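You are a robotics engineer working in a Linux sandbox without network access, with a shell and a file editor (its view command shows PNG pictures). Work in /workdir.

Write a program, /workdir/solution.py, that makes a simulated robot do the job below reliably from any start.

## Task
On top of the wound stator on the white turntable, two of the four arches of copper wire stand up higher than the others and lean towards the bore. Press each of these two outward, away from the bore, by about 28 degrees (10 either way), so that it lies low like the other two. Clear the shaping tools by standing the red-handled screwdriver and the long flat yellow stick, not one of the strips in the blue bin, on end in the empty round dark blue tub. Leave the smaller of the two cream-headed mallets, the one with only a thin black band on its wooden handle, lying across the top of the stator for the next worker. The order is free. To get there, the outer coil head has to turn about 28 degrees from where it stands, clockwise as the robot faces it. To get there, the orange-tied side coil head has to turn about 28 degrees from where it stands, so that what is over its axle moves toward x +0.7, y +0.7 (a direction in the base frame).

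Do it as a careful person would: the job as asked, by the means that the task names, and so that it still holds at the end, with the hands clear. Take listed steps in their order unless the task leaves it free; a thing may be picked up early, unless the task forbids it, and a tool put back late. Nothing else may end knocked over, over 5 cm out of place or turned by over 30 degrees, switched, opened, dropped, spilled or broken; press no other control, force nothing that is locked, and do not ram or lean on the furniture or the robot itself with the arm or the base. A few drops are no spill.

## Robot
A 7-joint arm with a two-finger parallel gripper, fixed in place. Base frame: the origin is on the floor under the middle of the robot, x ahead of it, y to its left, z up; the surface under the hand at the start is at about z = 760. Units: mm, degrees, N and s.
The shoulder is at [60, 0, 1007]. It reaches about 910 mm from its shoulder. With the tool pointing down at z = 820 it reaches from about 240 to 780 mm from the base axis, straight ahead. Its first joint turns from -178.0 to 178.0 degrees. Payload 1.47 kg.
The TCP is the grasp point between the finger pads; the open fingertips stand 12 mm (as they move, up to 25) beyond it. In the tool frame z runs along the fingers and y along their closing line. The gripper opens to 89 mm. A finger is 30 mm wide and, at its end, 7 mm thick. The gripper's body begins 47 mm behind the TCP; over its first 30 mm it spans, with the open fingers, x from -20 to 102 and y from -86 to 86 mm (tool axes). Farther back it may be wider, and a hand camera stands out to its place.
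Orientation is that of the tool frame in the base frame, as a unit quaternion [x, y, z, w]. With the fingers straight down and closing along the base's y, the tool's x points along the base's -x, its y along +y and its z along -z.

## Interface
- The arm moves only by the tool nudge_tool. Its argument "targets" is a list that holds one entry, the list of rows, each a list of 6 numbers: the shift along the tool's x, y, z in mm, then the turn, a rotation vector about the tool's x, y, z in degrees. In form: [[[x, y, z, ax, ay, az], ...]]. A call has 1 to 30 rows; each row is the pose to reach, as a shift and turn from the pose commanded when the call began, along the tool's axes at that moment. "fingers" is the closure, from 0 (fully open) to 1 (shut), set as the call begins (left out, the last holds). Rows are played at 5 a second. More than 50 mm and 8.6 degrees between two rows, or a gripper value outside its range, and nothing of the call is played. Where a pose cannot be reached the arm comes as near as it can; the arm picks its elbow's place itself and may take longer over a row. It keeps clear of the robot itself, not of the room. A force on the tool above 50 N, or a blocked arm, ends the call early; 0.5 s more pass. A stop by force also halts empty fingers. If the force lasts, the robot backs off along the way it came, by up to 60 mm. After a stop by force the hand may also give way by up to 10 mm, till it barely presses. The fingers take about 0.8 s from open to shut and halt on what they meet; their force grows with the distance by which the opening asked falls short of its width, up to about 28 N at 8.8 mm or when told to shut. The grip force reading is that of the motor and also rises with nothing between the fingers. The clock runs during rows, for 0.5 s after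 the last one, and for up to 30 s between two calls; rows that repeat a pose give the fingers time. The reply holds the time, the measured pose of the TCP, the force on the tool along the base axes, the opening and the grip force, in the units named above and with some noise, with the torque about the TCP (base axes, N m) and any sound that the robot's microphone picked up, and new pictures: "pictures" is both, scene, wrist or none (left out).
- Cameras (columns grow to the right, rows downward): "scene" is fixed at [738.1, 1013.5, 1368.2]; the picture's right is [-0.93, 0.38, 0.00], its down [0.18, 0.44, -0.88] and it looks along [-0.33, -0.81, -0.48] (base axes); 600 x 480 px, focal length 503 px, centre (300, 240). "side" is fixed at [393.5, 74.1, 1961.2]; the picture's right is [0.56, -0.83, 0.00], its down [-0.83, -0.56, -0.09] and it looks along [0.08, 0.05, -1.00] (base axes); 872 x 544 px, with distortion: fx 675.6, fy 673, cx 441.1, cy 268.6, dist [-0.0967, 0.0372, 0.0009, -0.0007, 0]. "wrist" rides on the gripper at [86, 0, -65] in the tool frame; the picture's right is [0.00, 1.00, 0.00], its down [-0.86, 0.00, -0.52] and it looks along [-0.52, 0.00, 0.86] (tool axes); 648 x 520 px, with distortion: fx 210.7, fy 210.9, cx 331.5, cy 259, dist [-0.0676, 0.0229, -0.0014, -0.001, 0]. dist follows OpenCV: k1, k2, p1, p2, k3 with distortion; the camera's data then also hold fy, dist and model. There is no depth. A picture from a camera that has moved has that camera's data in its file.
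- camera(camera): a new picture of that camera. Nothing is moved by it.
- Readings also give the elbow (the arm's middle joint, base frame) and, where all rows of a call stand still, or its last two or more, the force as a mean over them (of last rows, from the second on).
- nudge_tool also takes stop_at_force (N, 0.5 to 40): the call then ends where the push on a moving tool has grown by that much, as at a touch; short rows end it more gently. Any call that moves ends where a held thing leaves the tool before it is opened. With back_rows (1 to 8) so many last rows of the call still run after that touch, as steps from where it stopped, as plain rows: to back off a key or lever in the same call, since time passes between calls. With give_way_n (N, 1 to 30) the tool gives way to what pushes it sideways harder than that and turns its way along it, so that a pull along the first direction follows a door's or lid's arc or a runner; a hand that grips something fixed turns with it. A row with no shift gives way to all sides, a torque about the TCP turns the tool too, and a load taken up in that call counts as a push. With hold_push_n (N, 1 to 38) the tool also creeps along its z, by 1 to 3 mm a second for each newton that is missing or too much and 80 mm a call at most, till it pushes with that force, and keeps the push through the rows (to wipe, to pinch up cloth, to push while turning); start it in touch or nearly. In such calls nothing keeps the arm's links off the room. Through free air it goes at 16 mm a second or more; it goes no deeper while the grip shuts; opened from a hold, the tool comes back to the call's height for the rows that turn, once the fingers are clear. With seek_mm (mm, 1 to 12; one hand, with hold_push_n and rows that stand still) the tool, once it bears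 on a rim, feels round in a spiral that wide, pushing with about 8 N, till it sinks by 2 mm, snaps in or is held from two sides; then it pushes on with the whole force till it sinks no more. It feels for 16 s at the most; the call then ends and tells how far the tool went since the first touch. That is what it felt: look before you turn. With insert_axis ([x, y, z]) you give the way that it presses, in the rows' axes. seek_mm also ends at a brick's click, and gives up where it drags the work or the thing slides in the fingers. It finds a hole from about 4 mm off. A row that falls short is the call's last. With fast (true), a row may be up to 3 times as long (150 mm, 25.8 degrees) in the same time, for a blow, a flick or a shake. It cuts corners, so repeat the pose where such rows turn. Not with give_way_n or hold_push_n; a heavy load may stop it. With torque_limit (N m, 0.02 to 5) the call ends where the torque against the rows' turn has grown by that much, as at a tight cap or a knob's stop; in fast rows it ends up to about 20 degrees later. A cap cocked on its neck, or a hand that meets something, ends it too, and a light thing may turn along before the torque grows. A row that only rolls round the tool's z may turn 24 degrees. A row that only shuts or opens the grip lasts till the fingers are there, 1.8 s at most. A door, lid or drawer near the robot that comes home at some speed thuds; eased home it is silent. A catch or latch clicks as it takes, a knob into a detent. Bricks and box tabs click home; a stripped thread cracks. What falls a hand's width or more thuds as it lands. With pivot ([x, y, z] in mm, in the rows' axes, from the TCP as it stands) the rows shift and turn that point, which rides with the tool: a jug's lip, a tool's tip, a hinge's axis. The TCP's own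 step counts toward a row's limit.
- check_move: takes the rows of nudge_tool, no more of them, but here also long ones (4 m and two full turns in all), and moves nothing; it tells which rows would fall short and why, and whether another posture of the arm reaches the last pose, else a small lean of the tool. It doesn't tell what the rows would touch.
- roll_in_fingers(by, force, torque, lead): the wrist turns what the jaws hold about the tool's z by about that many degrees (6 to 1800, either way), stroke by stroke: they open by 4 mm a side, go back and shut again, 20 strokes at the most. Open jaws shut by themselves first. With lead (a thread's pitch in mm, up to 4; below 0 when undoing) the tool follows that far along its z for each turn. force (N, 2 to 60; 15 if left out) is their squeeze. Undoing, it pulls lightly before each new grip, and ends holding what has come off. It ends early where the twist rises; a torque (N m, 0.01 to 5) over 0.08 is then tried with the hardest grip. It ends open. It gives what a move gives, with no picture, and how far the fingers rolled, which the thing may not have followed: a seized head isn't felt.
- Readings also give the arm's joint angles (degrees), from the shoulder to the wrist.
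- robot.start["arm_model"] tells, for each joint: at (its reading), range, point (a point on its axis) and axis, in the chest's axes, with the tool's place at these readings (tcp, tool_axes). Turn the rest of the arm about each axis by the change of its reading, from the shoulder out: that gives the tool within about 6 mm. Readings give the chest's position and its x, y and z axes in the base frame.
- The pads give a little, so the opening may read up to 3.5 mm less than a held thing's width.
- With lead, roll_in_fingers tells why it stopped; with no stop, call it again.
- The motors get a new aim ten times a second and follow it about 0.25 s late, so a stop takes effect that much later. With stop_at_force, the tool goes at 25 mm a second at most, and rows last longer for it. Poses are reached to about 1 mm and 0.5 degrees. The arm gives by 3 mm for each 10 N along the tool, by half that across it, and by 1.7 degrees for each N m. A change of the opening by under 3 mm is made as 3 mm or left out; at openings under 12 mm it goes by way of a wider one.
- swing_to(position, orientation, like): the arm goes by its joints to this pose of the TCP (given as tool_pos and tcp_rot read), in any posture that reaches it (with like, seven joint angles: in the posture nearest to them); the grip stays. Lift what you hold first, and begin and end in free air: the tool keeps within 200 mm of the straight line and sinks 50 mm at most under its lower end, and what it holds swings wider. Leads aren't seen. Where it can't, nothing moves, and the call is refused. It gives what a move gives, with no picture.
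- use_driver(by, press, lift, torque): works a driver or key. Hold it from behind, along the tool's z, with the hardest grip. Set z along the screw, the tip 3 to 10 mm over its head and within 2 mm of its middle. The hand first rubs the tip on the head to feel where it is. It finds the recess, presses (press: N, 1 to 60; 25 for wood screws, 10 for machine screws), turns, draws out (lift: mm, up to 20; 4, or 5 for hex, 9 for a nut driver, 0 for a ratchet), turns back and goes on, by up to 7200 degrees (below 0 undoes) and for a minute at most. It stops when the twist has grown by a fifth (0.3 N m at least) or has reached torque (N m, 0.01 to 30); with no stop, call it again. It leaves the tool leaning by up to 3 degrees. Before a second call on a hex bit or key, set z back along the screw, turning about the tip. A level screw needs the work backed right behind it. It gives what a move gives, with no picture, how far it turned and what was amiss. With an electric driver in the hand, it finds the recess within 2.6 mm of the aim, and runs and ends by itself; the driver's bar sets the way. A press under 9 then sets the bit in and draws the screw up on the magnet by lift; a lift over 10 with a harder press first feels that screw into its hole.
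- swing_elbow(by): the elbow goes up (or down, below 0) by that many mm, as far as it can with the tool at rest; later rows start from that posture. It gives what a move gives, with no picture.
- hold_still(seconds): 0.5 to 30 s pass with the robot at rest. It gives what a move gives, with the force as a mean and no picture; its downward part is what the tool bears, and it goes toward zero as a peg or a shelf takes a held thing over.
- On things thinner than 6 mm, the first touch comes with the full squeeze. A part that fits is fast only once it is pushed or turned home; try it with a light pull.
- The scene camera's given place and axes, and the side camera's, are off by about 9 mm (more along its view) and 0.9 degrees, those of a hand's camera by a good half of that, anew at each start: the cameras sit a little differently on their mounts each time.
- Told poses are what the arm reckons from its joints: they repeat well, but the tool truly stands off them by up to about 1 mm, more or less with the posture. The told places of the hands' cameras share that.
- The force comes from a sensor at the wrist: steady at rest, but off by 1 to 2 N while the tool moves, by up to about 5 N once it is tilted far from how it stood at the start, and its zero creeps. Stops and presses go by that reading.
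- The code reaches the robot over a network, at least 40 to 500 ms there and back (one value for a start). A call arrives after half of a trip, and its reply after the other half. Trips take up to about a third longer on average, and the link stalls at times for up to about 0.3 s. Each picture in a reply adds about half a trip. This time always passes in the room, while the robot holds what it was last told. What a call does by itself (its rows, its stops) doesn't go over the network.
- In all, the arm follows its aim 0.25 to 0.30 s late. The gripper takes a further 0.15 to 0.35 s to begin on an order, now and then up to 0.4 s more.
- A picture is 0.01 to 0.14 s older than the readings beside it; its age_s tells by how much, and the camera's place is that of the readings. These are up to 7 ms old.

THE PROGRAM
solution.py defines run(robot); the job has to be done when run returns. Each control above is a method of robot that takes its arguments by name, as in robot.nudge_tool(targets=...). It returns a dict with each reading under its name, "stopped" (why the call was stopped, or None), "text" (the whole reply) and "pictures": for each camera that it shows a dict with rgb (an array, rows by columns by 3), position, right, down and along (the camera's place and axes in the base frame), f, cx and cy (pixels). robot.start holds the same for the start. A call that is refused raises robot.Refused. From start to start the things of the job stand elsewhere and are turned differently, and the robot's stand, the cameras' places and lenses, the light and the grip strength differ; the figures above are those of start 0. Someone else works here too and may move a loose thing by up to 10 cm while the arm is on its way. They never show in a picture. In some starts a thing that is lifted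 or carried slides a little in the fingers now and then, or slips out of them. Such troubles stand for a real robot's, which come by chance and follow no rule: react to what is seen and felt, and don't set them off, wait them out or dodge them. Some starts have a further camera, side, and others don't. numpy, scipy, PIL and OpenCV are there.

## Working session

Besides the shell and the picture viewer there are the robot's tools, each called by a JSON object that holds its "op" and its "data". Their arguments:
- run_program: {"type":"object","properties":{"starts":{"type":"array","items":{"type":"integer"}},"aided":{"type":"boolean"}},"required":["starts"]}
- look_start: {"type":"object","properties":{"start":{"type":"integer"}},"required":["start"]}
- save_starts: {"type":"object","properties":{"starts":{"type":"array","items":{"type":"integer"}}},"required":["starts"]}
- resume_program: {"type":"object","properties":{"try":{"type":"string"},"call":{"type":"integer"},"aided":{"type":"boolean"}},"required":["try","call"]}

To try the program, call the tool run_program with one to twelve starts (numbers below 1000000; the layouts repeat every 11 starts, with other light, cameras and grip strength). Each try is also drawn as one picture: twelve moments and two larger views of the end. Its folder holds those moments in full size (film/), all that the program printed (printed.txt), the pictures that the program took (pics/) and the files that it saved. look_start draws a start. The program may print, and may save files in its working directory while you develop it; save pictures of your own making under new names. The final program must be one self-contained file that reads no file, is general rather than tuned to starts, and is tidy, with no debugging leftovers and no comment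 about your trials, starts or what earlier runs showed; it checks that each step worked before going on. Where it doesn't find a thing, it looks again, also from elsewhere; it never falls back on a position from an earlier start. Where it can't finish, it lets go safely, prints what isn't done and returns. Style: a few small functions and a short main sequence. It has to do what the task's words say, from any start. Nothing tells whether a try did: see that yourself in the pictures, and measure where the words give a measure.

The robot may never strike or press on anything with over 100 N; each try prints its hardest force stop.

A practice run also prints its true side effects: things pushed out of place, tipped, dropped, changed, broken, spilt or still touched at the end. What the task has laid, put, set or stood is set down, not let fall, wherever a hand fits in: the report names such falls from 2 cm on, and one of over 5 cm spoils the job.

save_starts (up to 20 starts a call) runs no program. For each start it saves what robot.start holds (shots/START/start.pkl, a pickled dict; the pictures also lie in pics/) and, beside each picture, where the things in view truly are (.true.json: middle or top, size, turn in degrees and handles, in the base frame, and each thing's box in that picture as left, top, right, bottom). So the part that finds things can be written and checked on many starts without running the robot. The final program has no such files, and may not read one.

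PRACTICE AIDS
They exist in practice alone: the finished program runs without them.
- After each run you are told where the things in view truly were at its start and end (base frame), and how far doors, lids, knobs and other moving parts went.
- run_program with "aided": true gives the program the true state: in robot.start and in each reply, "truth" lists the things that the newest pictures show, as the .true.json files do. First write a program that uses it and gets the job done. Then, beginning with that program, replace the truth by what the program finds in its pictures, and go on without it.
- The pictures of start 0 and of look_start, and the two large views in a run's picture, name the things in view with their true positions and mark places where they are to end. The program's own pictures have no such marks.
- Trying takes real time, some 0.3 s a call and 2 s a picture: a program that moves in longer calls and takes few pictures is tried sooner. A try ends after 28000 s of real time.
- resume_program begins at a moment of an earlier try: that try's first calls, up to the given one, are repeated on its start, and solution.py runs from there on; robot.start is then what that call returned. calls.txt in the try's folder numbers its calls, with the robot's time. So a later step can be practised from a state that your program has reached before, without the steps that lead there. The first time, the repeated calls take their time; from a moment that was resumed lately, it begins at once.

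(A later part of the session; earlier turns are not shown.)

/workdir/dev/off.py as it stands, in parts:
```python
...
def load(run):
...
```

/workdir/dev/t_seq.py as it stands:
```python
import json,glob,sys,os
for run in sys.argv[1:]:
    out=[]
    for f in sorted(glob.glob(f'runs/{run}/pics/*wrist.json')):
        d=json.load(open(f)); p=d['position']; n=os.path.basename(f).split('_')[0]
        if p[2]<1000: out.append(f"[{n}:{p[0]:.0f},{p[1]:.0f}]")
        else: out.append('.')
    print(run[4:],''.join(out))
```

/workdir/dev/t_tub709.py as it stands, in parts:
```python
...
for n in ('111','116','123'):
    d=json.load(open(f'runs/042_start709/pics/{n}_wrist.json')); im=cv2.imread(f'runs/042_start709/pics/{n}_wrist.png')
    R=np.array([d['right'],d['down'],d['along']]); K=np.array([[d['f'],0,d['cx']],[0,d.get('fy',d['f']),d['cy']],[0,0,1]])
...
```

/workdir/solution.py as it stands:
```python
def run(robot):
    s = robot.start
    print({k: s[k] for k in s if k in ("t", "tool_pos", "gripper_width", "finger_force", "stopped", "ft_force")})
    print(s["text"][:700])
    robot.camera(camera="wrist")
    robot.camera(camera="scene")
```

View /tmp/tub709.png

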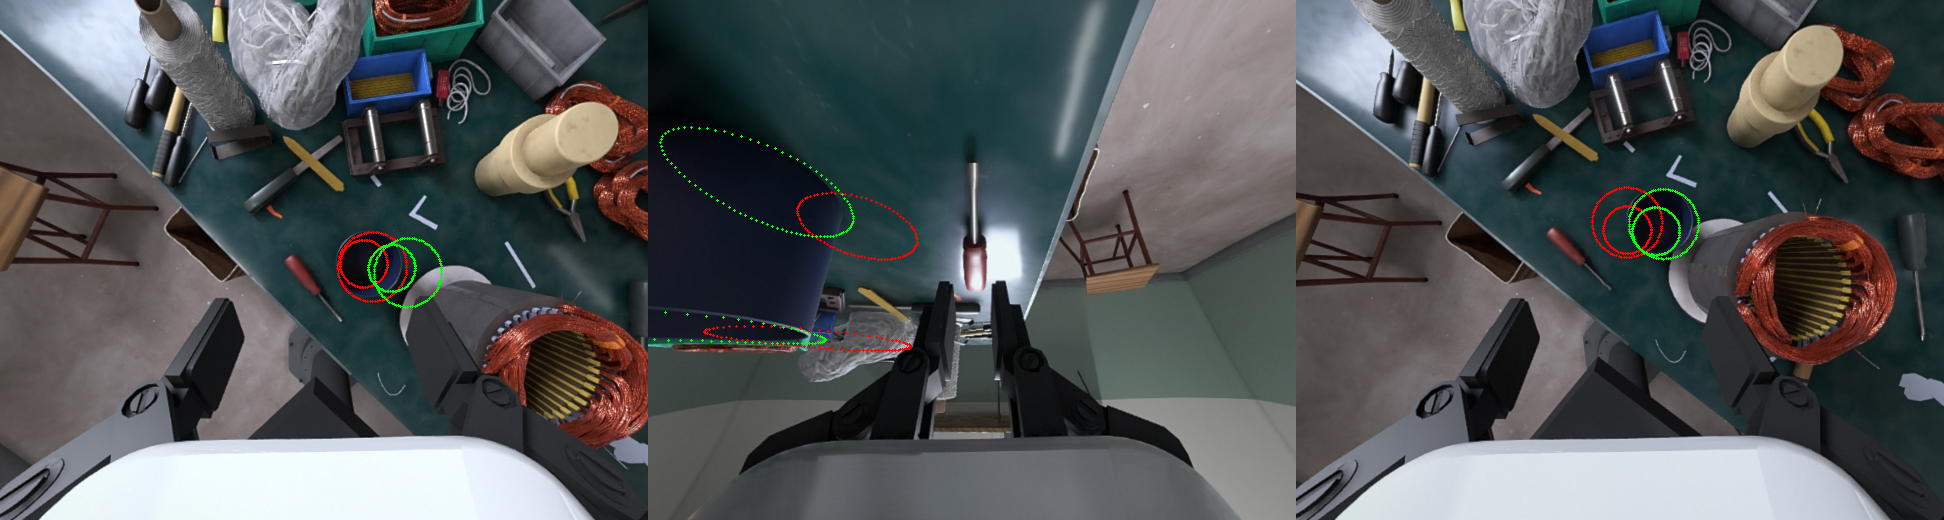

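{"op": "resume_program", "data": {"try": "041_start700", "call": 169}}

```text
start 700: the program ran to its end; ended at 366 s after 2 calls; force stops 0; side effects: slot stick was dropped, not set down; picture: runs/044_start700/film.png
truly, at the start (base frame, mm): outer coil head middle [451.0, 68.0, 971.0], turned to -28.0 degrees (shut -30.0, open 14.0); orange-tied side coil head middle [444.0, 124.0, 973.0], turned to -28.0 degrees (shut -30.0, open 14.0); red screwdriver middle [245.0, 263.0, 769.0], turned -69.0 degrees; dark blue tub middle [362.0, 326.0, 803.0], turned -11.0 degrees; yellow slot stick middle [436.0, 487.0, 769.0], turned -85.0 degrees; small nylon mallet middle [471.0, -104.0, 774.0], turned -154.0 degrees; wound stator middle [418.0, 98.0, 872.0], turned -135.0 degrees; inner coil head middle [388.0, 132.0, 964.0], turned to -0.0 degrees (shut -30.0, open 36.0); untied side coil head middle [388.0, 68.0, 964.0], turned to -0.0 degrees (shut -30.0, open 14.0); cradle roller middle [539.0, 437.0, 792.0], turned to -0.0 degrees (shut 0.0, open 360.0); flat file middle [399.0, 501.0, 767.0], turned -7.0 degrees; orange tie scrap middle [322.0, 477.0, 760.0], its own corners [[317.0, 493.0, 760.0], [317.0, 478.0, 760.0], [327.0, 462.0, 760.0], [326.0, 493.0, 760.0]], 100% lying open; paper offcut middle [500.0, 386.0, 760.0], its own corners [[497.0, 398.0, 760.0], [495.0, 374.0, 760.0], [503.0, 374.0, 760.0], [505.0, 397.0, 760.0]], 100% lying open; bent paper strip middle [522.0, 279.0, 760.0], its own corners [[501.0, 296.0, 760.0], [519.0, 239.0, 760.0], [527.0, 242.0, 760.0], [548.0, 302.0, 760.0]], 100% lying open; tongs arm middle [371.0, 606.0, 800.0], turned to -0.0 degrees (shut 0.0, open 17.0); cradle roller middle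 [616.0, 382.0, 792.0], turned to -0.0 degrees (shut 0.0, open 360.0)
truly, at the end (base frame, mm): outer coil head middle [458.0, 60.0, 962.0], turned to 0.2 degrees (shut -30.0, open 14.0); orange-tied side coil head middle [454.0, 131.0, 963.0], turned to 2.0 degrees (shut -30.0, open 14.0); red screwdriver middle [364.0, 323.0, 841.0], turned -40.0 degrees; dark blue tub middle [362.0, 326.0, 803.0], turned -11.0 degrees; yellow slot stick middle [244.0, 363.0, 761.0], turned -106.0 degrees; small nylon mallet middle [471.0, -104.0, 774.0], turned -154.0 degrees; wound stator middle [418.0, 98.0, 872.0], turned -137.0 degrees; inner coil head middle [390.0, 133.0, 964.0], turned to -0.2 degrees (shut -30.0, open 36.0); untied side coil head middle [387.0, 69.0, 964.0], turned to -0.3 degrees (shut -30.0, open 14.0); orange tie scrap middle [322.0, 477.0, 760.0], its own corners [[317.0, 493.0, 760.0], [317.0, 478.0, 760.0], [327.0, 461.0, 760.0], [326.0, 493.0, 760.0]], 100% lying open; flat file middle [399.0, 501.0, 767.0], turned -7.0 degrees; paper offcut middle [500.0, 386.0, 760.0], its own corners [[497.0, 398.0, 760.0], [495.0, 374.0, 760.0], [503.0, 374.0, 760.0], [505.0, 397.0, 760.0]], 100% lying open; tongs arm middle [371.0, 606.0, 800.0], turned to -0.0 degrees (shut 0.0, open 17.0); cradle roller middle [539.0, 437.0, 792.0], turned to -0.0 degrees (shut 0.0, open 360.0); bent paper strip middle [522.0, 279.0, 760.0], its own corners [[501.0, 296.0, 760.0], [519.0, 239.0, 760.0], [527.0, 242.0, 760.0], [548.0, 302.0, 760.0]], 100% lying open; coil tongs middle [368.0, 608.0, 773.0], turned -29.0 degrees
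truly, parts that move: outer coil head turns from -30 (shut) to 14 (open) degrees: -28 at the start, -28 to 0.2 on the way, 0.2 at the end; orange-tied side coil head turns from -30 (shut) to 14 (open) degrees: -28 at the start, -28 to 2 on the way, 2 at the end; inner coil head turns from -30 (shut) to 36 (open) degrees: -0 at the start, -0.2 to -0 on the way, -0.2 at the end; untied side coil head turns from -30 (shut) to 14 (open) degrees: -0 at the start, -0.3 to -0 on the way, -0.3 at the end; cradle roller turns from 0 (shut) to 360 (open) degrees: -0 at the start, -0 to -0 on the way, -0 at the end; tongs arm turns from 0 (shut) to 17 (open) degrees: -0 at the start, -0 to -0 on the way, -0 at the end; cradle roller turns from 0 (shut) to 360 (open) degrees: -0 at the start, -0 to -0 on the way, -0 at the end; turntable turns from 0 (shut) to 360 (open) degrees: 0 at the start, -3.8 to 3.3 on the way, -2.2 at the end
{'stopped': None, 't': 364.7, 'tool_pos': [294.3, 351.6, 1059.8], 'ft_force': [0.2, 0.7, -0.7], 'gripper_width': 0.0, 'finger_force': 21.5}
t: 364.7
tool_pos: [294.3, 351.6, 1059.8]
tcp_rot: [0.93, 0.143, 0.327, 0.092]
ft_force: [0.2, 0.7, -0.7]
wrist_torque: [-0.09, -0.06, -0.07]
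gripper_width: 0.0
finger_force: 21.5
joint angles: [71.4, -18.6, 3.5, 128.9, -41.4, 69.1, 72.5]
elbow: [43.0, -41.1, 1301.0]
chest position: [-0.1, -0.1, 1007.0]
chest axes: [[1.0, 0.0, 0.0], [0.0, 1.0, 0.0], [0.0, 0.0, 1.0]]
```

{"op": "resume_program", "data": {"try": "041_start700", "call": 168}}

```text
start 700: the program ran to its end; ended at 364 s after 2 calls; force stops 0; side effects: slot stick was dropped, not set down; picture: runs/045_start700/film.png
truly, at the start (base frame, mm): outer coil head middle [451.0, 68.0, 971.0], turned to -28.0 degrees (shut -30.0, open 14.0); orange-tied side coil head middle [444.0, 124.0, 973.0], turned to -28.0 degrees (shut -30.0, open 14.0); red screwdriver middle [245.0, 263.0, 769.0], turned -69.0 degrees; dark blue tub middle [362.0, 326.0, 803.0], turned -11.0 degrees; yellow slot stick middle [436.0, 487.0, 769.0], turned -85.0 degrees; small nylon mallet middle [471.0, -104.0, 774.0], turned -154.0 degrees; wound stator middle [418.0, 98.0, 872.0], turned -135.0 degrees; inner coil head middle [388.0, 132.0, 964.0], turned to -0.0 degrees (shut -30.0, open 36.0); untied side coil head middle [388.0, 68.0, 964.0], turned to -0.0 degrees (shut -30.0, open 14.0); cradle roller middle [539.0, 437.0, 792.0], turned to -0.0 degrees (shut 0.0, open 360.0); flat file middle [399.0, 501.0, 767.0], turned -7.0 degrees; orange tie scrap middle [322.0, 477.0, 760.0], its own corners [[317.0, 493.0, 760.0], [317.0, 478.0, 760.0], [327.0, 462.0, 760.0], [326.0, 493.0, 760.0]], 100% lying open; paper offcut middle [500.0, 386.0, 760.0], its own corners [[497.0, 398.0, 760.0], [495.0, 374.0, 760.0], [503.0, 374.0, 760.0], [505.0, 397.0, 760.0]], 100% lying open; bent paper strip middle [522.0, 279.0, 760.0], its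 own corners [[501.0, 296.0, 760.0], [519.0, 239.0, 760.0], [527.0, 242.0, 760.0], [548.0, 302.0, 760.0]], 100% lying open; tongs arm middle [371.0, 606.0, 800.0], turned to -0.0 degrees (shut 0.0, open 17.0); cradle roller middle [616.0, 382.0, 792.0], turned to -0.0 degrees (shut 0.0, open 360.0)
truly, at the end (base frame, mm): outer coil head middle [458.0, 60.0, 962.0], turned to 0.2 degrees (shut -30.0, open 14.0); orange-tied side coil head middle [454.0, 131.0, 963.0], turned to 2.0 degrees (shut -30.0, open 14.0); red screwdriver middle [364.0, 323.0, 841.0], turned -40.0 degrees; dark blue tub middle [362.0, 326.0, 803.0], turned -11.0 degrees; yellow slot stick middle [244.0, 363.0, 761.0], turned -106.0 degrees; small nylon mallet middle [471.0, -104.0, 774.0], turned -154.0 degrees; wound stator middle [418.0, 98.0, 872.0], turned -137.0 degrees; inner coil head middle [390.0, 133.0, 964.0], turned to -0.2 degrees (shut -30.0, open 36.0); orange tie scrap middle [322.0, 477.0, 760.0], its own corners [[317.0, 493.0, 760.0], [317.0, 478.0, 760.0], [327.0, 461.0, 760.0], [326.0, 493.0, 760.0]], 100% lying open; untied side coil head middle [387.0, 69.0, 964.0], turned to -0.3 degrees (shut -30.0, open 14.0); flat file middle [399.0, 501.0, 767.0], turned -7.0 degrees; tongs arm middle [371.0, 606.0, 800.0], turned to -0.0 degrees (shut 0.0, open 17.0); paper offcut middle [500.0, 386.0, 760.0], its own corners [[497.0, 398.0, 760.0], [495.0, 374.0, 760.0], [503.0, 374.0, 760.0], [505.0, 397.0, 760.0]], 100% lying open; cradle roller middle [539.0, 437.0, 792.0], turned to -0.0 degrees (shut 0.0, open 360.0); bent paper strip middle [522.0, 279.0, 760.0], its own corners [[501.0, 296.0, 760.0], [519.0, 239.0, 760.0], [527.0, 242.0, 760.0], [548.0, 302.0, 760.0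]], 100% lying open; coil tongs middle [368.0, 608.0, 773.0], turned -29.0 degrees
truly, parts that move: outer coil head turns from -30 (shut) to 14 (open) degrees: -28 at the start, -28 to 0.2 on the way, 0.2 at the end; orange-tied side coil head turns from -30 (shut) to 14 (open) degrees: -28 at the start, -28 to 2 on the way, 2 at the end; inner coil head turns from -30 (shut) to 36 (open) degrees: -0 at the start, -0.2 to -0 on the way, -0.2 at the end; untied side coil head turns from -30 (shut) to 14 (open) degrees: -0 at the start, -0.3 to -0 on the way, -0.3 at the end; cradle roller turns from 0 (shut) to 360 (open) degrees: -0 at the start, -0 to -0 on the way, -0 at the end; tongs arm turns from 0 (shut) to 17 (open) degrees: -0 at the start, -0 to -0 on the way, -0 at the end; cradle roller turns from 0 (shut) to 360 (open) degrees: -0 at the start, -0 to -0 on the way, -0 at the end; turntable turns from 0 (shut) to 360 (open) degrees: 0 at the start, -3.8 to 3.3 on the way, -2.2 at the end
{'stopped': 'stopped in row 4: the held thing left the tool; the commanded pose is now the measured one', 't': 362.5, 'tool_pos': [277.3, 361.5, 1060.2], 'ft_force': [0.0, 0.7, -0.3], 'gripper_width': 0.0, 'finger_force': 21.4}
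t: 362.5
tool_pos: [277.3, 361.5, 1060.2]
tcp_rot: [0.864, 0.427, 0.24, -0.116]
ft_force: [0.0, 0.7, -0.3]
wrist_torque: [-0.09, -0.02, -0.03]
gripper_width: 0.0
finger_force: 21.4
joint angles: [59.2, -33.3, 1.2, 143.8, -5.7, 39.1, 11.2]
elbow: [-1.0, -100.1, 1281.0]
joints allow a turn about the tool's z of: [190.0, -230.0]
chest position: [-0.1, -0.1, 1007.0]
chest axes: [[1.0, 0.0, 0.0], [0.0, 1.0, 0.0], [0.0, 0.0, 1.0]]
heard: thud
stopped in row 4: the held thing left the tool; the commanded pose is now the measured one
```

```bash
cd /workdir; sed -n 85,150p dev/final_036.py; sed -n 505,560p dev/final_036.py
```

```text
class Arm:
    """Moves in base coordinates, and keeps the newest readings."""

    def __init__(self, robot):
        self.robot = robot
        self.model = {key: np.array(value, float) for key, value in robot.start["arm_model"].items()}
        self.chest = np.array(robot.start["chest position"], float)
        self.read(robot.start)

    def read(self, reply):
        self.reply = reply
        self.p = np.array(reply["tool_pos"], float)
        self.R = Rotation.from_quat(reply["tcp_rot"]).as_matrix()
        self.joints = np.array(reply["joint angles"], float)
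        self.width = reply["gripper_width"]
        return bool(reply["stopped"])

    def play(self, shifts, turns=0, **options):
        """Plays shifts and turns from the commanded pose; True if the call was stopped early."""
        rows = np.hstack([shifts @ self.R, (turns + np.zeros_like(shifts)) @ self.R])
        return self.read(self.robot.nudge_tool(targets=[rows.tolist()], **options))

    def slide(self, shift, step=15.0, twist=(0, 0, 0), **options):
        """Goes straight, by about `step` a row, and settles; True if stopped on the way."""
        count = int(np.clip(np.ceil(max(np.linalg.norm(shift) / step, np.linalg.norm(twist) / 6)), 1, 29))
        shares = np.minimum(np.arange(1, count + 2) / count, 1)
        return self.play(np.outer(shares, shift), np.outer(shares, twist), **options)

    def glide(self, pose):
        """Goes straight to a pose."""
        if self.slide(pose.p - self.p, 25, Rotation.from_matrix(pose.R @ self.R.T).as_rotvec(degrees=True)):
            raise Trouble("the arm was stopped on its way")
        if np.linalg.norm(pose.p - self.p) > 15:
            raise Trouble("the arm falls short of a place")

    def touch(self, lowest, expected=np.inf, step=2.0):
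        """Lowers the tool till it meets something; True if it does. An unexpected touch is felt for again."""
        for _ in range(3):
            if not self.slide(UP * (lowest - self.p[2]), step, stop_at_force=3.0):
                return False
            if abs(self.p[2] - expected) < 2.5:
                break
            expected = self.p[2]
        return True

    def land(self, z, slack):
        """Lowers the tool onto a support that is due at height z."""
        if self.touch(z + slack + 3, step=5.0):
            raise Trouble("something is in the way")
        if not self.touch(z - slack - 3, z, step=1.5):
            raise Trouble("no support is felt")

    def grip(self, width):
        self.play(np.zeros((5, 3)), fingers=float(np.clip(1 - width / OPENING, 0, 1)))

    def swing(self, pose, joints):
        """Goes to a pose by the joints; where that is refused, the arm finds its own posture on a straight line."""
        try:
            reply = self.robot.swing_to(position=pose.p.tolist(), like=joints.tolist(),
                                        orientation=Rotation.from_matrix(pose.R).as_quat().tolist())
        except self.robot.Refused:
            return self.glide(pose)
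        if self.read(reply):
            raise Trouble("the arm was stopped on its way")

    def chain(self, joints):
        return self.room(np.vstack([forearm, placed(np.vstack([hand, self.load]), pose)]))


def lifted(arm, joints, height):
    """The posture that has the tool straight above its place, as near to a height as it can come."""
    pose = arm.chain(joints)[0]
    tries = (arm.solve(raised(pose, rise), joints) for rise in np.arange(height - pose.p[2], 20, -50))
    return next((higher for higher in tries if arm.margin(higher) > 8 and np.abs(higher - joints).max() < 70), joints)


def route(arm, first, last, height):
    """Postures by which the wrist turns evenly while the tool goes round the base, no lower than a height."""
    ends = np.array([arm.chain(joints)[0].p for joints in (first, last)])
    count = int(np.ceil(np.abs((last - first) / [60, 45, 60, 45, 45, 45, 120]).max()))
    stops = [first]
    for share in np.linspace(0, 1, count + 1)[1:-1]:
        reach, angle, z = (np.interp(share, (0, 1), pair) for pair in (spread(ends), bearing(ends), ends[:, 2]))
        seed = first + share * (last - first)
        tries = (arm.solve(Pose(level((reach + extra) * heading(angle), max(z, height)), None), seed)
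                 for extra in (0, -50, 50, -100, 100, -150))
        stops.append(next((joints for joints in tries if arm.margin(joints) > 3), seed))
    return stops + [last]


def travel(cell, pose, goal=None):
    """Goes to a pose: straight up as far as needed to keep clear, across, and straight down."""
    arm, options = cell.arm, []
    goal = arm.posture(pose) if goal is None else goal
    if goal is None:
        raise Trouble("a place is out of reach")
    for height in BENCH + np.arange(0, 541, 60):
        stops = route(arm, lifted(arm, arm.joints, height), lifted(arm, goal, height), height)
        passed = [joints for a, b in zip(stops, stops[1:]) for joints in np.linspace(a, b, 10)]
        options.append((min(map(cell.room_at, passed)), stops))
        if options[-1][0] > 20:
            break
    room, stops = max(options, key=lambda option: option[0])
    if room < 0:
        raise Trouble("there is no clear way")
    if stops[0] is not arm.joints:
        arm.slide(arm.chain(stops[0])[0].p - arm.chain(arm.joints)[0].p, 25)
    for a, b in zip(stops, stops[1:]):
        # The arm keeps to the posture asked with the wrist bent back only if it is led there in small steps.
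        for joints in np.linspace(a, b, 5)[1:-1] if b[5] < 0 else ():
            arm.swing(arm.chain(joints)[0], joints)
        arm.swing(pose if b is goal else arm.chain(b)[0], b)
    if stops[-1] is not goal:
        arm.glide(pose)


# ---------------------------------------------------------------- looking

def view(cell, point, distance, yaw=0, tilt=31):
    """A picture with the camera aimed at a point; it stands farther off, or at a slant, where the arm needs that."""
    for slant, back in itertools.product((0, -10, 10, -20, 20, -30, 30), (0, 50, 100)):
        R = turn(heading(bearing(point) - 90), slant) @ tilted(heading(bearing(point) + yaw), tilt)
```

{"op": "resume_program", "data": {"try": "042_start707", "call": 99}}

```text
start 707: the program ran to its end; ended at 196 s after 2 calls; force stops 0; side effects: none; picture: runs/046_start707/film.png
truly, at the start (base frame, mm): outer coil head middle [509.0, -271.0, 971.0], turned to -28.0 degrees (shut -30.0, open 14.0); orange-tied side coil head middle [543.0, -226.0, 973.0], turned to -28.0 degrees (shut -30.0, open 14.0); red screwdriver middle [576.0, 37.0, 769.0], turned -119.0 degrees; dark blue tub middle [629.0, -49.0, 803.0], turned -135.0 degrees; yellow slot stick middle [794.0, 37.0, 769.0], turned -130.0 degrees; small nylon mallet middle [401.0, -407.0, 774.0], turned 161.0 degrees; wound stator middle [506.0, -226.0, 872.0], turned -180.0 degrees; untied side coil head middle [464.0, -226.0, 964.0], turned to -0.0 degrees (shut -30.0, open 14.0); inner coil head middle [509.0, -181.0, 964.0], turned to -0.0 degrees (shut -30.0, open 36.0); turntable middle [509.0, -226.0, 776.0], turned to 0.0 degrees (shut 0.0, open 360.0); thread offcut middle [365.0, -115.0, 761.0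]; insulation paper strip middle [342.0, -340.0, 760.0], its own corners [[313.0, -290.0, 760.0], [306.0, -295.0, 760.0], [370.0, -391.0, 760.0], [378.0, -386.0, 760.0]], 100% lying open; turntable base middle [509.0, -226.0, 765.0], turned -135.0 degrees
truly, at the end (base frame, mm): outer coil head middle [516.0, -281.0, 962.0], turned to -0.7 degrees (shut -30.0, open 14.0); orange-tied side coil head middle [553.0, -221.0, 965.0], turned to -4.0 degrees (shut -30.0, open 14.0); red screwdriver middle [574.0, 47.0, 770.0], turned -121.0 degrees; dark blue tub middle [629.0, -49.0, 803.0], turned -135.0 degrees; yellow slot stick middle [794.0, 37.0, 769.0], turned -130.0 degrees; small nylon mallet middle [401.0, -407.0, 774.0], turned 161.0 degrees; wound stator middle [506.0, -227.0, 872.0], turned -173.0 degrees; orange tie scrap middle [707.0, 110.0, 760.0], its own corners [[714.0, 125.0, 760.0], [704.0, 114.0, 760.0], [699.0, 95.0, 760.0], [720.0, 118.0, 760.0]], 100% lying open; flat file middle [778.0, 72.0, 767.0], turned -52.0 degrees; paper offcut middle [768.0, -81.0, 760.0], its own corners [[774.0, -70.0, 760.0], [756.0, -85.0, 760.0], [761.0, -91.0, 760.0], [780.0, -76.0, 760.0]], 100% lying open; tongs arm middle [832.0, 166.0, 800.0], turned to -0.0 degrees (shut 0.0, open 17.0); coil tongs middle [831.0, 170.0, 773.0], turned -74.0 degrees; bent paper strip middle [708.0, -171.0, 760.0], its own corners [[705.0, -145.0, 760.0], [677.0, -197.0, 760.0], [686.0, -202.0, 760.0], [743.0, -174.0, 760.0]], 100% lying open; cradle roller middle [832.0, -73.0, 792.0], turned to -0.0 degrees (shut 0.0, open 360.0); inner coil head middle [504.0, -182.0, 964.0], turned to -0.2 degrees (shut -30.0, open 36.0); thread offcut middle [365.0, -115.0, 761.0]
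truly, parts that move: outer coil head turns from -30 (shut) to 14 (open) degrees: -28 at the start, -28 to -0.7 on the way, -0.7 at the end; orange-tied side coil head turns from -30 (shut) to 14 (open) degrees: -28 at the start, -28 to -4 on the way, -4 at the end; untied side coil head turns from -30 (shut) to 14 (open) degrees: -0 at the start, -0.3 to -0 on the way, -0.3 at the end; inner coil head turns from -30 (shut) to 36 (open) degrees: -0 at the start, -0.2 to -0 on the way, -0.2 at the end; turntable turns from 0 (shut) to 360 (open) degrees: 0 at the start, -0.7 to 7.7 on the way, 7.4 at the end; cradle roller turns from 0 (shut) to 360 (open) degrees: -0 at the start, -0 to -0 on the way, -0 at the end; tongs arm turns from 0 (shut) to 17 (open) degrees: -0 at the start, -0 to -0 on the way, -0 at the end; cradle roller turns from 0 (shut) to 360 (open) degrees: -0 at the start, -0 to -0 on the way, -0 at the end
{'stopped': 'stopped in row 5: the held thing left the tool; the commanded pose is now the measured one', 't': 195.0, 'tool_pos': [592.4, 65.8, 850.3], 'ft_force': [-0.3, 0.2, 0.1], 'gripper_width': 0.0, 'finger_force': 22.4}
t: 195.0
tool_pos: [592.4, 65.8, 850.3]
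tcp_rot: [-0.508, 0.862, 0.0, -0.001]
ft_force: [-0.3, 0.2, 0.1]
wrist_torque: [-0.02, -0.05, -0.01]
gripper_width: 0.0
finger_force: 22.4
joint angles: [10.1, 20.4, -3.3, 110.6, 1.5, 49.1, 125.0]
elbow: [210.2, 23.9, 1263.0]
joints allow a turn about the tool's z of: [80.0, -340.0]
chest position: [0.0, 0.0, 1007.0]
chest axes: [[1.0, 0.0, 0.0], [0.0, 1.0, 0.0], [0.0, 0.0, 1.0]]
stopped in row 5: the held thing left the tool; the commanded pose is now the measured one
```

{"op": "resume_program", "data": {"try": "041_start700", "call": 137}}

```text
start 700: the program ran to its end; ended at 297 s after 2 calls; force stops 0; side effects: slot stick is still touched; picture: runs/047_start700/film.png
truly, at the start (base frame, mm): outer coil head middle [451.0, 68.0, 971.0], turned to -28.0 degrees (shut -30.0, open 14.0); orange-tied side coil head middle [444.0, 124.0, 973.0], turned to -28.0 degrees (shut -30.0, open 14.0); red screwdriver middle [245.0, 263.0, 769.0], turned -69.0 degrees; dark blue tub middle [362.0, 326.0, 803.0], turned -11.0 degrees; yellow slot stick middle [436.0, 487.0, 769.0], turned -85.0 degrees; small nylon mallet middle [471.0, -104.0, 774.0], turned -154.0 degrees; wound stator middle [418.0, 98.0, 872.0], turned -135.0 degrees; inner coil head middle [388.0, 132.0, 964.0], turned to -0.0 degrees (shut -30.0, open 36.0); untied side coil head middle [388.0, 68.0, 964.0], turned to -0.0 degrees (shut -30.0, open 14.0); cradle roller middle [539.0, 437.0, 792.0], turned to -0.0 degrees (shut 0.0, open 360.0); flat file middle [399.0, 501.0, 767.0], turned -7.0 degrees; orange tie scrap middle [322.0, 477.0, 760.0], its own corners [[317.0, 493.0, 760.0], [317.0, 478.0, 760.0], [327.0, 462.0, 760.0], [326.0, 493.0, 760.0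]], 100% lying open; paper offcut middle [500.0, 386.0, 760.0], its own corners [[497.0, 398.0, 760.0], [495.0, 374.0, 760.0], [503.0, 374.0, 760.0], [505.0, 397.0, 760.0]], 100% lying open; bent paper strip middle [522.0, 279.0, 760.0], its own corners [[501.0, 296.0, 760.0], [519.0, 239.0, 760.0], [527.0, 242.0, 760.0], [548.0, 302.0, 760.0]], 100% lying open; tongs arm middle [371.0, 606.0, 800.0], turned to -0.0 degrees (shut 0.0, open 17.0); cradle roller middle [616.0, 382.0, 792.0], turned to -0.0 degrees (shut 0.0, open 360.0)
truly, at the end (base frame, mm): outer coil head middle [458.0, 60.0, 962.0], turned to 0.2 degrees (shut -30.0, open 14.0); orange-tied side coil head middle [454.0, 131.0, 963.0], turned to 2.0 degrees (shut -30.0, open 14.0); red screwdriver middle [364.0, 323.0, 841.0], turned -40.0 degrees; dark blue tub middle [362.0, 326.0, 803.0], turned -11.0 degrees; yellow slot stick middle [435.0, 487.0, 834.0], turned -85.0 degrees; small nylon mallet middle [471.0, -104.0, 774.0], turned -154.0 degrees; wound stator middle [418.0, 98.0, 872.0], turned -137.0 degrees; cradle roller middle [539.0, 437.0, 792.0], turned to -0.0 degrees (shut 0.0, open 360.0); paper offcut middle [500.0, 386.0, 760.0], its own corners [[497.0, 398.0, 760.0], [495.0, 374.0, 760.0], [503.0, 374.0, 760.0], [505.0, 397.0, 760.0]], 100% lying open; flat file middle [399.0, 501.0, 767.0], turned -7.0 degrees; orange tie scrap middle [322.0, 477.0, 760.0], its own corners [[317.0, 493.0, 760.0], [317.0, 478.0, 760.0], [327.0, 462.0, 760.0], [326.0, 493.0, 760.0]], 100% lying open; roller cradle middle [574.0, 412.0, 779.0], turned -35.0 degrees; tongs arm middle [371.0, 606.0, 800.0], turned to -0.0 degrees (shut 0.0, open 17.0); coil tongs middle [368.0, 608.0, 773.0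], turned -29.0 degrees; cradle roller middle [616.0, 382.0, 792.0], turned to -0.0 degrees (shut 0.0, open 360.0); small blue bin middle [621.0, 494.0, 783.0], turned -35.0 degrees
truly, parts that move: outer coil head turns from -30 (shut) to 14 (open) degrees: -28 at the start, -28 to 0.2 on the way, 0.2 at the end; orange-tied side coil head turns from -30 (shut) to 14 (open) degrees: -28 at the start, -28 to 2 on the way, 2 at the end; inner coil head turns from -30 (shut) to 36 (open) degrees: -0 at the start, -0.2 to -0 on the way, -0.2 at the end; untied side coil head turns from -30 (shut) to 14 (open) degrees: -0 at the start, -0.3 to -0 on the way, -0.3 at the end; cradle roller turns from 0 (shut) to 360 (open) degrees: -0 at the start, -0 to -0 on the way, -0 at the end; tongs arm turns from 0 (shut) to 17 (open) degrees: -0 at the start, -0 to -0 on the way, -0 at the end; cradle roller turns from 0 (shut) to 360 (open) degrees: -0 at the start, -0 to -0 on the way, -0 at the end; turntable turns from 0 (shut) to 360 (open) degrees: 0 at the start, -3.8 to 3.3 on the way, -2.2 at the end
{'stopped': None, 't': 295.5, 'tool_pos': [438.2, 448.3, 850.8], 'ft_force': [0.1, 0.5, -0.1], 'gripper_width': 18.9, 'finger_force': 27.7}
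t: 295.5
tool_pos: [438.2, 448.3, 850.8]
tcp_rot: [0.74, -0.673, 0.001, 0.002]
ft_force: [0.1, 0.5, -0.1]
wrist_torque: [-0.08, 0.01, 0.0]
gripper_width: 18.9
finger_force: 27.7
joint angles: [50.6, 29.2, -0.9, 96.9, 0.4, 54.1, 134.2]
elbow: [181.0, 144.9, 1237.0]
joints allow a turn about the tool's z of: [70.0, -340.0]
chest position: [-0.1, -0.1, 1007.0]
chest axes: [[1.0, 0.0, 0.0], [0.0, 1.0, 0.0], [0.0, 0.0, 1.0]]
```

```bash
cd /workdir; cat > dev/t_gap.py <<'E'
import json,glob,sys,os
for run in sys.argv[1:]:
    fs=sorted(glob.glob(f'runs/{run}/pics/*wrist.json')); P=[(int(os.path.basename(f).split('_')[0]),json.load(open(f))['position']) for f in fs]
    print(run,' '.join(f"{n}(+{m-n},z{q[2]:.0f})" for (n,p),(m,q) in zip(P,P[1:]) if p[2]<1000))
E
python dev/t_gap.py $(ls runs | grep -E '^036|^04[012]') 038_start{3117,6482,7519,9777,23456,345678}; sed -n 86,112p runs/038_start3117/calls.txt | paste - - - -
```

```text
036_start100 111(+9,z1105) 165(+8,z1160) 190(+11,z1105) 238(+10,z1131)
036_start101 113(+9,z1104) 176(+11,z1104) 228(+10,z1116)
036_start102 117(+25,z1160) 158(+10,z1105) 221(+12,z1105) 273(+9,z1115)
036_start103 115(+11,z1105) 168(+11,z1105) 219(+15,z1260) 249(+10,z1117)
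036_start104 112(+7,z1160) 135(+9,z1105) 194(+7,z1160) 217(+10,z1104) 265(+10,z1132)
036_start105 114(+9,z1104) 163(+11,z1105) 212(+11,z1143)
036_start106 108(+10,z1104) 156(+10,z1105) 204(+10,z1133)
036_start107 116(+11,z1105) 182(+11,z1105) 231(+10,z1132)
036_start108 117(+11,z1105) 170(+12,z1104) 222(+10,z1116)
036_start109 113(+11,z1105) 177(+11,z1104) 226(+10,z1114)
036_start110 113(+9,z1105) 163(+15,z1159) 193(+15,z1160) 222(+10,z1104) 274(+10,z1132)
040_start12345 118(+26,z1158) 159(+9,z1102) 208(+10,z1102) 258(+10,z1133)
040_start2001 114(+11,z1105) 179(+7,z1160) 202(+11,z1104) 251(+10,z1132)
040_start4260 141(+25,z1160) 181(+9,z1105) 230(+13,z1105) 282(+10,z1132)
040_start456789 116(+25,z1160) 157(+10,z1105) 220(+12,z1104) 271(+10,z1131)
040_start5333 118(+11,z1105) 169(+10,z1105) 223(+10,z1134)
040_start8640 114(+7,z1160) 137(+9,z1105) 194(+10,z1105) 242(+10,z1117)
041_start700 113(+9,z1104) 162(+15,z1158) 191(+11,z1105) 230(+7,z1158) 253(+9,z1105) 312(+9,z1134)
041_start701 118(+10,z1105) 169(+11,z1104) 220(+10,z1131)
041_start702 114(+9,z1160) 139(+10,z1104) 201(+11,z1104) 252(+10,z1132)
041_start703 116(+11,z1105) 180(+11,z1105) 230(+10,z1132)
041_start704 110(+9,z1105) 161(+12,z1105) 211(+10,z1115)
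042_start705 113(+9,z1105) 166(+12,z1104) 215(+10,z1131)
042_start706 113(+9,z1105) 177(+10,z1104) 227(+10,z1132)
042_start707 117(+15,z1160) 148(+25,z1159) 189(+10,z1104) 251(+12,z1105) 302(+10,z1114)
042_start708 116(+11,z1104) 169(+10,z1104) 219(+10,z1132)
042_start709 116(+7,z1159) 140(+10,z1105) 190(+11,z1105) 240(+10,z1131)
038_start3117 139(+14,z1160) 168(+9,z1105) 217(+10,z1105) 267(+10,z1131)
038_start6482 117(+25,z1160) 158(+10,z1105) 221(+12,z1104) 273(+10,z1132)
038_start7519 115(+9,z1104) 165(+11,z1105) 216(+11,z1131)
038_start9777 140(+8,z1160) 164(+10,z1104) 225(+12,z1105) 277(+10,z1132)
038_start23456 139(+10,z1105) 190(+11,z1105) 244(+10,z1132)
038_start345678 117(+25,z1160) 158(+10,z1105) 221(+12,z1104) 272(+10,z1132)
86 161.8 s nudge_tool	87 163.1 s nudge_tool	88 164.3 s nudge_tool	89 165.7 s nudge_tool
90 167.3 s nudge_tool	91 168.3 s swing_to	92 173.1 s nudge_tool	93 174.4 s nudge_tool
94 175.8 s nudge_tool	95 177.2 s nudge_tool	96 180.2 s nudge_tool	97 182.4 s swing_to
98 183.9 s swing_to	99 184.9 s nudge_tool	100 186.4 s swing_to	101 187.4 s nudge_tool
102 188.9 s swing_to	103 189.9 s nudge_tool	104 196.5 s swing_to	105 197.6 s nudge_tool
106 199.1 s swing_to	107 200.1 s nudge_tool	108 201.5 s swing_to	109 202.5 s nudge_tool
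110 208.6 s nudge_tool	111 211.7 s swing_to	112 212.7 s nudge_tool	
```

```bash
cd /workdir; echo 3117; sed -n 112,128p runs/038_start3117/calls.txt | paste - - - -; echo 702; sed -n 86,106p runs/041_start702/calls.txt | paste - - - -; for r in 041_start702 038_start3117; do ls runs/$r/pics | grep wrist.png | tr '\n' ' ' | sed 's/_wrist.png//g'; echo; done
```

```text
3117
112 212.7 s nudge_tool	113 216.3 s nudge_tool	114 218.5 s nudge_tool	115 219.7 s nudge_tool
116 222.1 s nudge_tool	117 223.7 s nudge_tool	118 225.5 s nudge_tool	119 227.7 s nudge_tool
120 229.9 s nudge_tool	121 232.5 s nudge_tool	122 235.3 s nudge_tool	123 238.6 s swing_to
124 239.6 s nudge_tool	125 241.2 s swing_to	126 242.2 s nudge_tool	127 244.4 s swing_to
128 246.2 s nudge_tool			
702
86 142.5 s swing_to	87 143.3 s nudge_tool	88 145.1 s swing_to	89 146.6 s nudge_tool
90 152.6 s nudge_tool	91 154.8 s swing_to	92 157.0 s swing_to	93 157.8 s nudge_tool
94 159.9 s nudge_tool	95 162.2 s nudge_tool	96 164.6 s nudge_tool	97 166.9 s nudge_tool
98 169.1 s swing_to	99 171.3 s swing_to	100 172.1 s nudge_tool	101 173.3 s swing_to
102 174.1 s nudge_tool	103 175.2 s swing_to	104 176.0 s nudge_tool	105 179.9 s swing_to
106 180.7 s nudge_tool			
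000 003 006 008 012 014 017 020 022 025 028 031 098 100 102 105 107 109 114 123 125 127 129 132 134 139 149 179 181 183 185 187 190 192 194 196 201 212 230 232 234 236 239 241 243 245 247 252 262 271 273 275 
000 004 006 009 013 016 018 021 023 026 030 032 123 125 128 130 133 135 139 153 155 157 160 162 164 168 177 195 197 199 202 204 206 208 210 213 217 227 246 248 250 252 254 256 259 261 263 267 277 286 288 290 
```

{"op": "resume_program", "data": {"try": "041_start700", "call": 138}}

```text
start 700: the program ran to its end; ended at 299 s after 2 calls; force stops 0; side effects: none; picture: runs/048_start700/film.png
truly, at the start (base frame, mm): outer coil head middle [451.0, 68.0, 971.0], turned to -28.0 degrees (shut -30.0, open 14.0); orange-tied side coil head middle [444.0, 124.0, 973.0], turned to -28.0 degrees (shut -30.0, open 14.0); red screwdriver middle [245.0, 263.0, 769.0], turned -69.0 degrees; dark blue tub middle [362.0, 326.0, 803.0], turned -11.0 degrees; yellow slot stick middle [436.0, 487.0, 769.0], turned -85.0 degrees; small nylon mallet middle [471.0, -104.0, 774.0], turned -154.0 degrees; wound stator middle [418.0, 98.0, 872.0], turned -135.0 degrees; inner coil head middle [388.0, 132.0, 964.0], turned to -0.0 degrees (shut -30.0, open 36.0); untied side coil head middle [388.0, 68.0, 964.0], turned to -0.0 degrees (shut -30.0, open 14.0); cradle roller middle [539.0, 437.0, 792.0], turned to -0.0 degrees (shut 0.0, open 360.0); flat file middle [399.0, 501.0, 767.0], turned -7.0 degrees; orange tie scrap middle [322.0, 477.0, 760.0], its own corners [[317.0, 493.0, 760.0], [317.0, 478.0, 760.0], [327.0, 462.0, 760.0], [326.0, 493.0, 760.0]], 100% lying open; paper offcut middle [500.0, 386.0, 760.0], its own corners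 [[497.0, 398.0, 760.0], [495.0, 374.0, 760.0], [503.0, 374.0, 760.0], [505.0, 397.0, 760.0]], 100% lying open; bent paper strip middle [522.0, 279.0, 760.0], its own corners [[501.0, 296.0, 760.0], [519.0, 239.0, 760.0], [527.0, 242.0, 760.0], [548.0, 302.0, 760.0]], 100% lying open; tongs arm middle [371.0, 606.0, 800.0], turned to -0.0 degrees (shut 0.0, open 17.0); cradle roller middle [616.0, 382.0, 792.0], turned to -0.0 degrees (shut 0.0, open 360.0)
truly, at the end (base frame, mm): outer coil head middle [458.0, 60.0, 962.0], turned to 0.2 degrees (shut -30.0, open 14.0); orange-tied side coil head middle [454.0, 131.0, 963.0], turned to 2.0 degrees (shut -30.0, open 14.0); red screwdriver middle [364.0, 323.0, 841.0], turned -40.0 degrees; dark blue tub middle [362.0, 326.0, 803.0], turned -11.0 degrees; yellow slot stick middle [372.0, 421.0, 761.0], turned -55.0 degrees; small nylon mallet middle [471.0, -104.0, 774.0], turned -154.0 degrees; wound stator middle [418.0, 98.0, 872.0], turned -137.0 degrees; flat file middle [399.0, 501.0, 767.0], turned -7.0 degrees; orange tie scrap middle [322.0, 477.0, 760.0], its own corners [[317.0, 493.0, 760.0], [317.0, 478.0, 760.0], [327.0, 461.0, 760.0], [326.0, 493.0, 760.0]], 100% lying open; paper offcut middle [500.0, 386.0, 760.0], its own corners [[497.0, 398.0, 760.0], [495.0, 374.0, 760.0], [503.0, 374.0, 760.0], [505.0, 397.0, 760.0]], 100% lying open; cradle roller middle [539.0, 437.0, 792.0], turned to -0.0 degrees (shut 0.0, open 360.0); tongs arm middle [371.0, 606.0, 800.0], turned to -0.0 degrees (shut 0.0, open 17.0); coil tongs middle [368.0, 608.0, 773.0], turned -29.0 degrees; roller cradle middle [574.0, 412.0, 779.0], turned -35.0 degrees; bent paper strip middle [522.0, 279.0, 760.0], its own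 corners [[501.0, 296.0, 760.0], [519.0, 239.0, 760.0], [527.0, 242.0, 760.0], [548.0, 302.0, 760.0]], 100% lying open; lacing thread cone middle [393.0, 667.0, 847.0], turned -90.0 degrees
truly, parts that move: outer coil head turns from -30 (shut) to 14 (open) degrees: -28 at the start, -28 to 0.2 on the way, 0.2 at the end; orange-tied side coil head turns from -30 (shut) to 14 (open) degrees: -28 at the start, -28 to 2 on the way, 2 at the end; inner coil head turns from -30 (shut) to 36 (open) degrees: -0 at the start, -0 to -0 on the way, -0 at the end; untied side coil head turns from -30 (shut) to 14 (open) degrees: -0 at the start, -0 to -0 on the way, -0 at the end; cradle roller turns from 0 (shut) to 360 (open) degrees: -0 at the start, -0 to -0 on the way, -0 at the end; tongs arm turns from 0 (shut) to 17 (open) degrees: -0 at the start, -0 to -0 on the way, -0 at the end; cradle roller turns from 0 (shut) to 360 (open) degrees: -0 at the start, -0 to -0 on the way, -0 at the end; cradle roller turns from 0 (shut) to 360 (open) degrees: -0 at the start, -0 to -0 on the way, -0 at the end
{'stopped': 'the held thing left the tool; the commanded pose is now the measured one', 't': 297.5, 'tool_pos': [376.2, 422.3, 916.2], 'ft_force': [0.9, 2.6, 2.3], 'gripper_width': 0.0, 'finger_force': 22.5}
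t: 297.5
tool_pos: [376.2, 422.3, 916.2]
tcp_rot: [0.956, -0.283, 0.059, -0.058]
ft_force: [0.9, 2.6, 2.3]
wrist_torque: [-0.34, 0.1, -0.03]
gripper_width: 0.0
finger_force: 22.5
joint angles: [53.1, 8.3, 1.5, 118.0, -6.3, 45.3, 91.6]
elbow: [116.0, 75.9, 1289.0]
chest position: [-0.2, -0.2, 1007.0]
chest axes: [[1.0, 0.0, 0.0], [0.0, 1.0, 0.0], [0.0, 0.0, 1.0]]
stopped: the held thing left the tool; the commanded pose is now the measured one
```

{"op": "resume_program", "data": {"try": "038_start3117", "call": 118}}

```text
start 3117: the program ran to its end; ended at 227 s after 2 calls; force stops 0; side effects: none; picture: runs/049_start3117/film.png
truly, at the start (base frame, mm): outer coil head middle [438.0, -412.0, 971.0], turned to -28.0 degrees (shut -30.0, open 14.0); orange-tied side coil head middle [473.0, -367.0, 973.0], turned to -28.0 degrees (shut -30.0, open 14.0); red screwdriver middle [482.0, -84.0, 769.0], turned -134.0 degrees; dark blue tub middle [555.0, -214.0, 803.0], turned 148.0 degrees; yellow slot stick middle [724.0, -105.0, 769.0], turned -130.0 degrees; small nylon mallet middle [330.0, -548.0, 774.0], turned 161.0 degrees; wound stator middle [435.0, -368.0, 872.0], turned -180.0 degrees; inner coil head middle [438.0, -323.0, 964.0], turned to -0.0 degrees (shut -30.0, open 36.0); untied side coil head middle [393.0, -368.0, 964.0], turned to -0.0 degrees (shut -30.0, open 14.0)
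truly, at the end (base frame, mm): outer coil head middle [444.0, -422.0, 962.0], turned to -1.7 degrees (shut -30.0, open 14.0); orange-tied side coil head middle [485.0, -363.0, 962.0], turned to 3.6 degrees (shut -30.0, open 14.0); red screwdriver middle [469.0, -95.0, 769.0], turned -128.0 degrees; dark blue tub middle [555.0, -214.0, 803.0], turned 148.0 degrees; yellow slot stick middle [724.0, -105.0, 769.0], turned -130.0 degrees; small nylon mallet middle [330.0, -548.0, 774.0], turned 161.0 degrees; wound stator middle [436.0, -368.0, 872.0], turned -175.0 degrees; orange tie scrap middle [636.0, -31.0, 760.0], its own corners [[644.0, -16.0, 760.0], [633.0, -28.0, 760.0], [628.0, -46.0, 760.0], [650.0, -23.0, 760.0]], 100% lying open; thread offcut middle [295.0, -257.0, 761.0]; inner coil head middle [435.0, -323.0, 964.0], turned to -0.2 degrees (shut -30.0, open 36.0); flat file middle [707.0, -69.0, 767.0], turned -52.0 degrees; turntable middle [439.0, -368.0, 776.0], turned to 5.3 degrees (shut 0.0, open 360.0); turntable base middle [439.0, -368.0, 765.0], turned -135.0 degrees; paper offcut middle [697.0, -222.0, 760.0], its own corners [[704.0, -211.0, 760.0], [686.0, -226.0, 760.0], [691.0, -233.0, 760.0], [709.0, -217.0, 760.0]], 100% lying open; bent paper strip middle [637.0, -313.0, 760.0], its own corners [[634.0, -286.0, 760.0], [607.0, -339.0, 760.0], [615.0, -343.0, 760.0], [672.0, -316.0, 760.0]], 100% lying open; untied side coil head middle [394.0, -372.0, 964.0], turned to -0.3 degrees (shut -30.0, open 14.0)
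truly, parts that move: outer coil head turns from -30 (shut) to 14 (open) degrees: -28 at the start, -28 to -1.7 on the way, -1.7 at the end; orange-tied side coil head turns from -30 (shut) to 14 (open) degrees: -28 at the start, -28 to 3.6 on the way, 3.6 at the end; inner coil head turns from -30 (shut) to 36 (open) degrees: -0 at the start, -0.2 to -0 on the way, -0.2 at the end; untied side coil head turns from -30 (shut) to 14 (open) degrees: -0 at the start, -0.3 to -0 on the way, -0.3 at the end; turntable turns from 0 (shut) to 360 (open) degrees: 0 at the start, -2.8 to 5.7 on the way, 5.3 at the end; cradle roller turns from 0 (shut) to 360 (open) degrees: -0 at the start, -0 to -0 on the way, -0 at the end; cradle roller turns from 0 (shut) to 360 (open) degrees: -0 at the start, -0 to -0 on the way, -0 at the end; cradle roller turns from 0 (shut) to 360 (open) degrees: -0 at the start, -0 to -0 on the way, -0 at the end
{'stopped': 'stopped in row 5: the held thing left the tool; the commanded pose is now the measured one', 't': 225.5, 'tool_pos': [456.1, -109.0, 853.5], 'ft_force': [0.4, 0.3, 0.4], 'gripper_width': 0.0, 'finger_force': 20.7}
t: 225.5
tool_pos: [456.1, -109.0, 853.5]
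tcp_rot: [-0.384, 0.919, 0.034, 0.08]
ft_force: [0.4, 0.3, 0.4]
wrist_torque: [-0.05, 0.08, -0.01]
gripper_width: 0.0
finger_force: 20.7
joint angles: [-19.9, -3.4, 1.3, 142.7, 15.0, 37.3, 104.3]
elbow: [94.1, -10.9, 1303.0]
joints allow a turn about the tool's z of: [70.0, -280.0]
chest position: [0.0, -0.0, 1007.2]
chest axes: [[1.0, 0.0, 0.0], [0.0, 1.0, 0.0], [0.0, 0.0, 1.0]]
stopped in row 5: the held thing left the tool; the commanded pose is now the measured one
```

```bash
cd /workdir; cp dev/final_036.py solution.py; cmp solution.py runs/042_start709/solution.py && echo "identical to the tested file"; python -m py_compile solution.py && wc -l solution.py; grep -nE "open\(|np\.load|pickle|imwrite|truth|print\(" solution.py
```

```text
identical to the tested file
990 solution.py
990:            print(f"Not done: {name} ({reason}).")
```

{"op": "run_program", "data": {"starts": [710]}}

```text
start 710: the program ran to its end; ended at 531 s after 257 calls; force stops 0; side effects: none; picture: runs/050_start710/film.png
truly, at the start (base frame, mm): outer coil head middle [368.0, -483.0, 971.0], turned to -28.0 degrees (shut -30.0, open 14.0); orange-tied side coil head middle [402.0, -438.0, 973.0], turned to -28.0 degrees (shut -30.0, open 14.0); red screwdriver middle [468.0, -112.0, 769.0], turned 48.0 degrees; dark blue tub middle [487.0, -219.0, 803.0], turned 59.0 degrees; yellow slot stick middle [653.0, -175.0, 769.0], turned -130.0 degrees; small nylon mallet middle [259.0, -619.0, 774.0], turned 161.0 degrees; wound stator middle [365.0, -438.0, 872.0], turned -180.0 degrees; untied side coil head middle [322.0, -438.0, 964.0], turned to -0.0 degrees (shut -30.0, open 14.0); inner coil head middle [368.0, -394.0, 964.0], turned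 to -0.0 degrees (shut -30.0, open 36.0); thread offcut middle [224.0, -327.0, 761.0]
truly, at the end (base frame, mm): outer coil head middle [371.0, -493.0, 962.0], turned to -0.3 degrees (shut -30.0, open 14.0); orange-tied side coil head middle [411.0, -436.0, 966.0], turned to -6.0 degrees (shut -30.0, open 14.0); red screwdriver middle [478.0, -315.0, 841.0], turned 159.0 degrees; dark blue tub middle [479.0, -311.0, 803.0], turned 64.0 degrees; yellow slot stick middle [477.0, -274.0, 831.0], turned 92.0 degrees; small nylon mallet middle [352.0, -458.0, 982.0], turned -130.0 degrees; wound stator middle [365.0, -439.0, 872.0], turned -177.0 degrees; untied side coil head middle [323.0, -441.0, 964.0], turned to -0.3 degrees (shut -30.0, open 14.0); inner coil head middle [366.0, -394.0, 964.0], turned to -0.2 degrees (shut -30.0, open 36.0); turntable middle [368.0, -438.0, 776.0], turned to 3.2 degrees (shut 0.0, open 360.0); turntable base middle [368.0, -438.0, 765.0], turned -135.0 degrees; insulation paper strip middle [200.0, -552.0, 760.0], its own corners [[172.0, -502.0, 760.0], [164.0, -507.0, 760.0], [229.0, -603.0, 760.0], [236.0, -598.0, 760.0]], 100% lying open; thread offcut middle [224.0, -327.0, 761.0]; insulation paper strip middle [469.0, -588.0, 760.0], its own corners [[512.0, -552.0, 760.0], [422.0, -617.0, 760.0], [426.0, -623.0, 760.0], [516.0, -558.0, 760.0]], 100% lying open
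truly, parts that move: outer coil head turns from -30 (shut) to 14 (open) degrees: -28 at the start, -28 to -0.3 on the way, -0.3 at the end; orange-tied side coil head turns from -30 (shut) to 14 (open) degrees: -28 at the start, -28 to -6 on the way, -6 at the end; untied side coil head turns from -30 (shut) to 14 (open) degrees: -0 at the start, -0.3 to -0 on the way, -0.3 at the end; inner coil head turns from -30 (shut) to 36 (open) degrees: -0 at the start, -0.2 to -0 on the way, -0.2 at the end; turntable turns from 0 (shut) to 360 (open) degrees: 0 at the start, -2.3 to 3.9 on the way, 3.2 at the end; tongs arm turns from 0 (shut) to 17 (open) degrees: -0 at the start, -0 to -0 on the way, -0 at the end; cradle roller turns from 0 (shut) to 360 (open) degrees: -0 at the start, -0 to -0 on the way, -0 at the end; cradle roller turns from 0 (shut) to 360 (open) degrees: -0 at the start, -0 to -0 on the way, -0 at the end
```

```bash
cd /workdir; python dev/t_gap.py 050_start710; python dev/t_seq.py 050_start710; wc -c runs/050_start710/printed.txt; cmp solution.py dev/final_036.py && echo same
```

```text
050_start710 115(+9,z1104) 172(+8,z1160) 196(+15,z1160) 226(+9,z1105) 276(+10,z1133)
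start710 ..................[115:548,-23].............[172:556,-293]......[196:555,-293]......[226:570,-271]..........[276:208,-601]....
0 runs/050_start710/printed.txt
same
```

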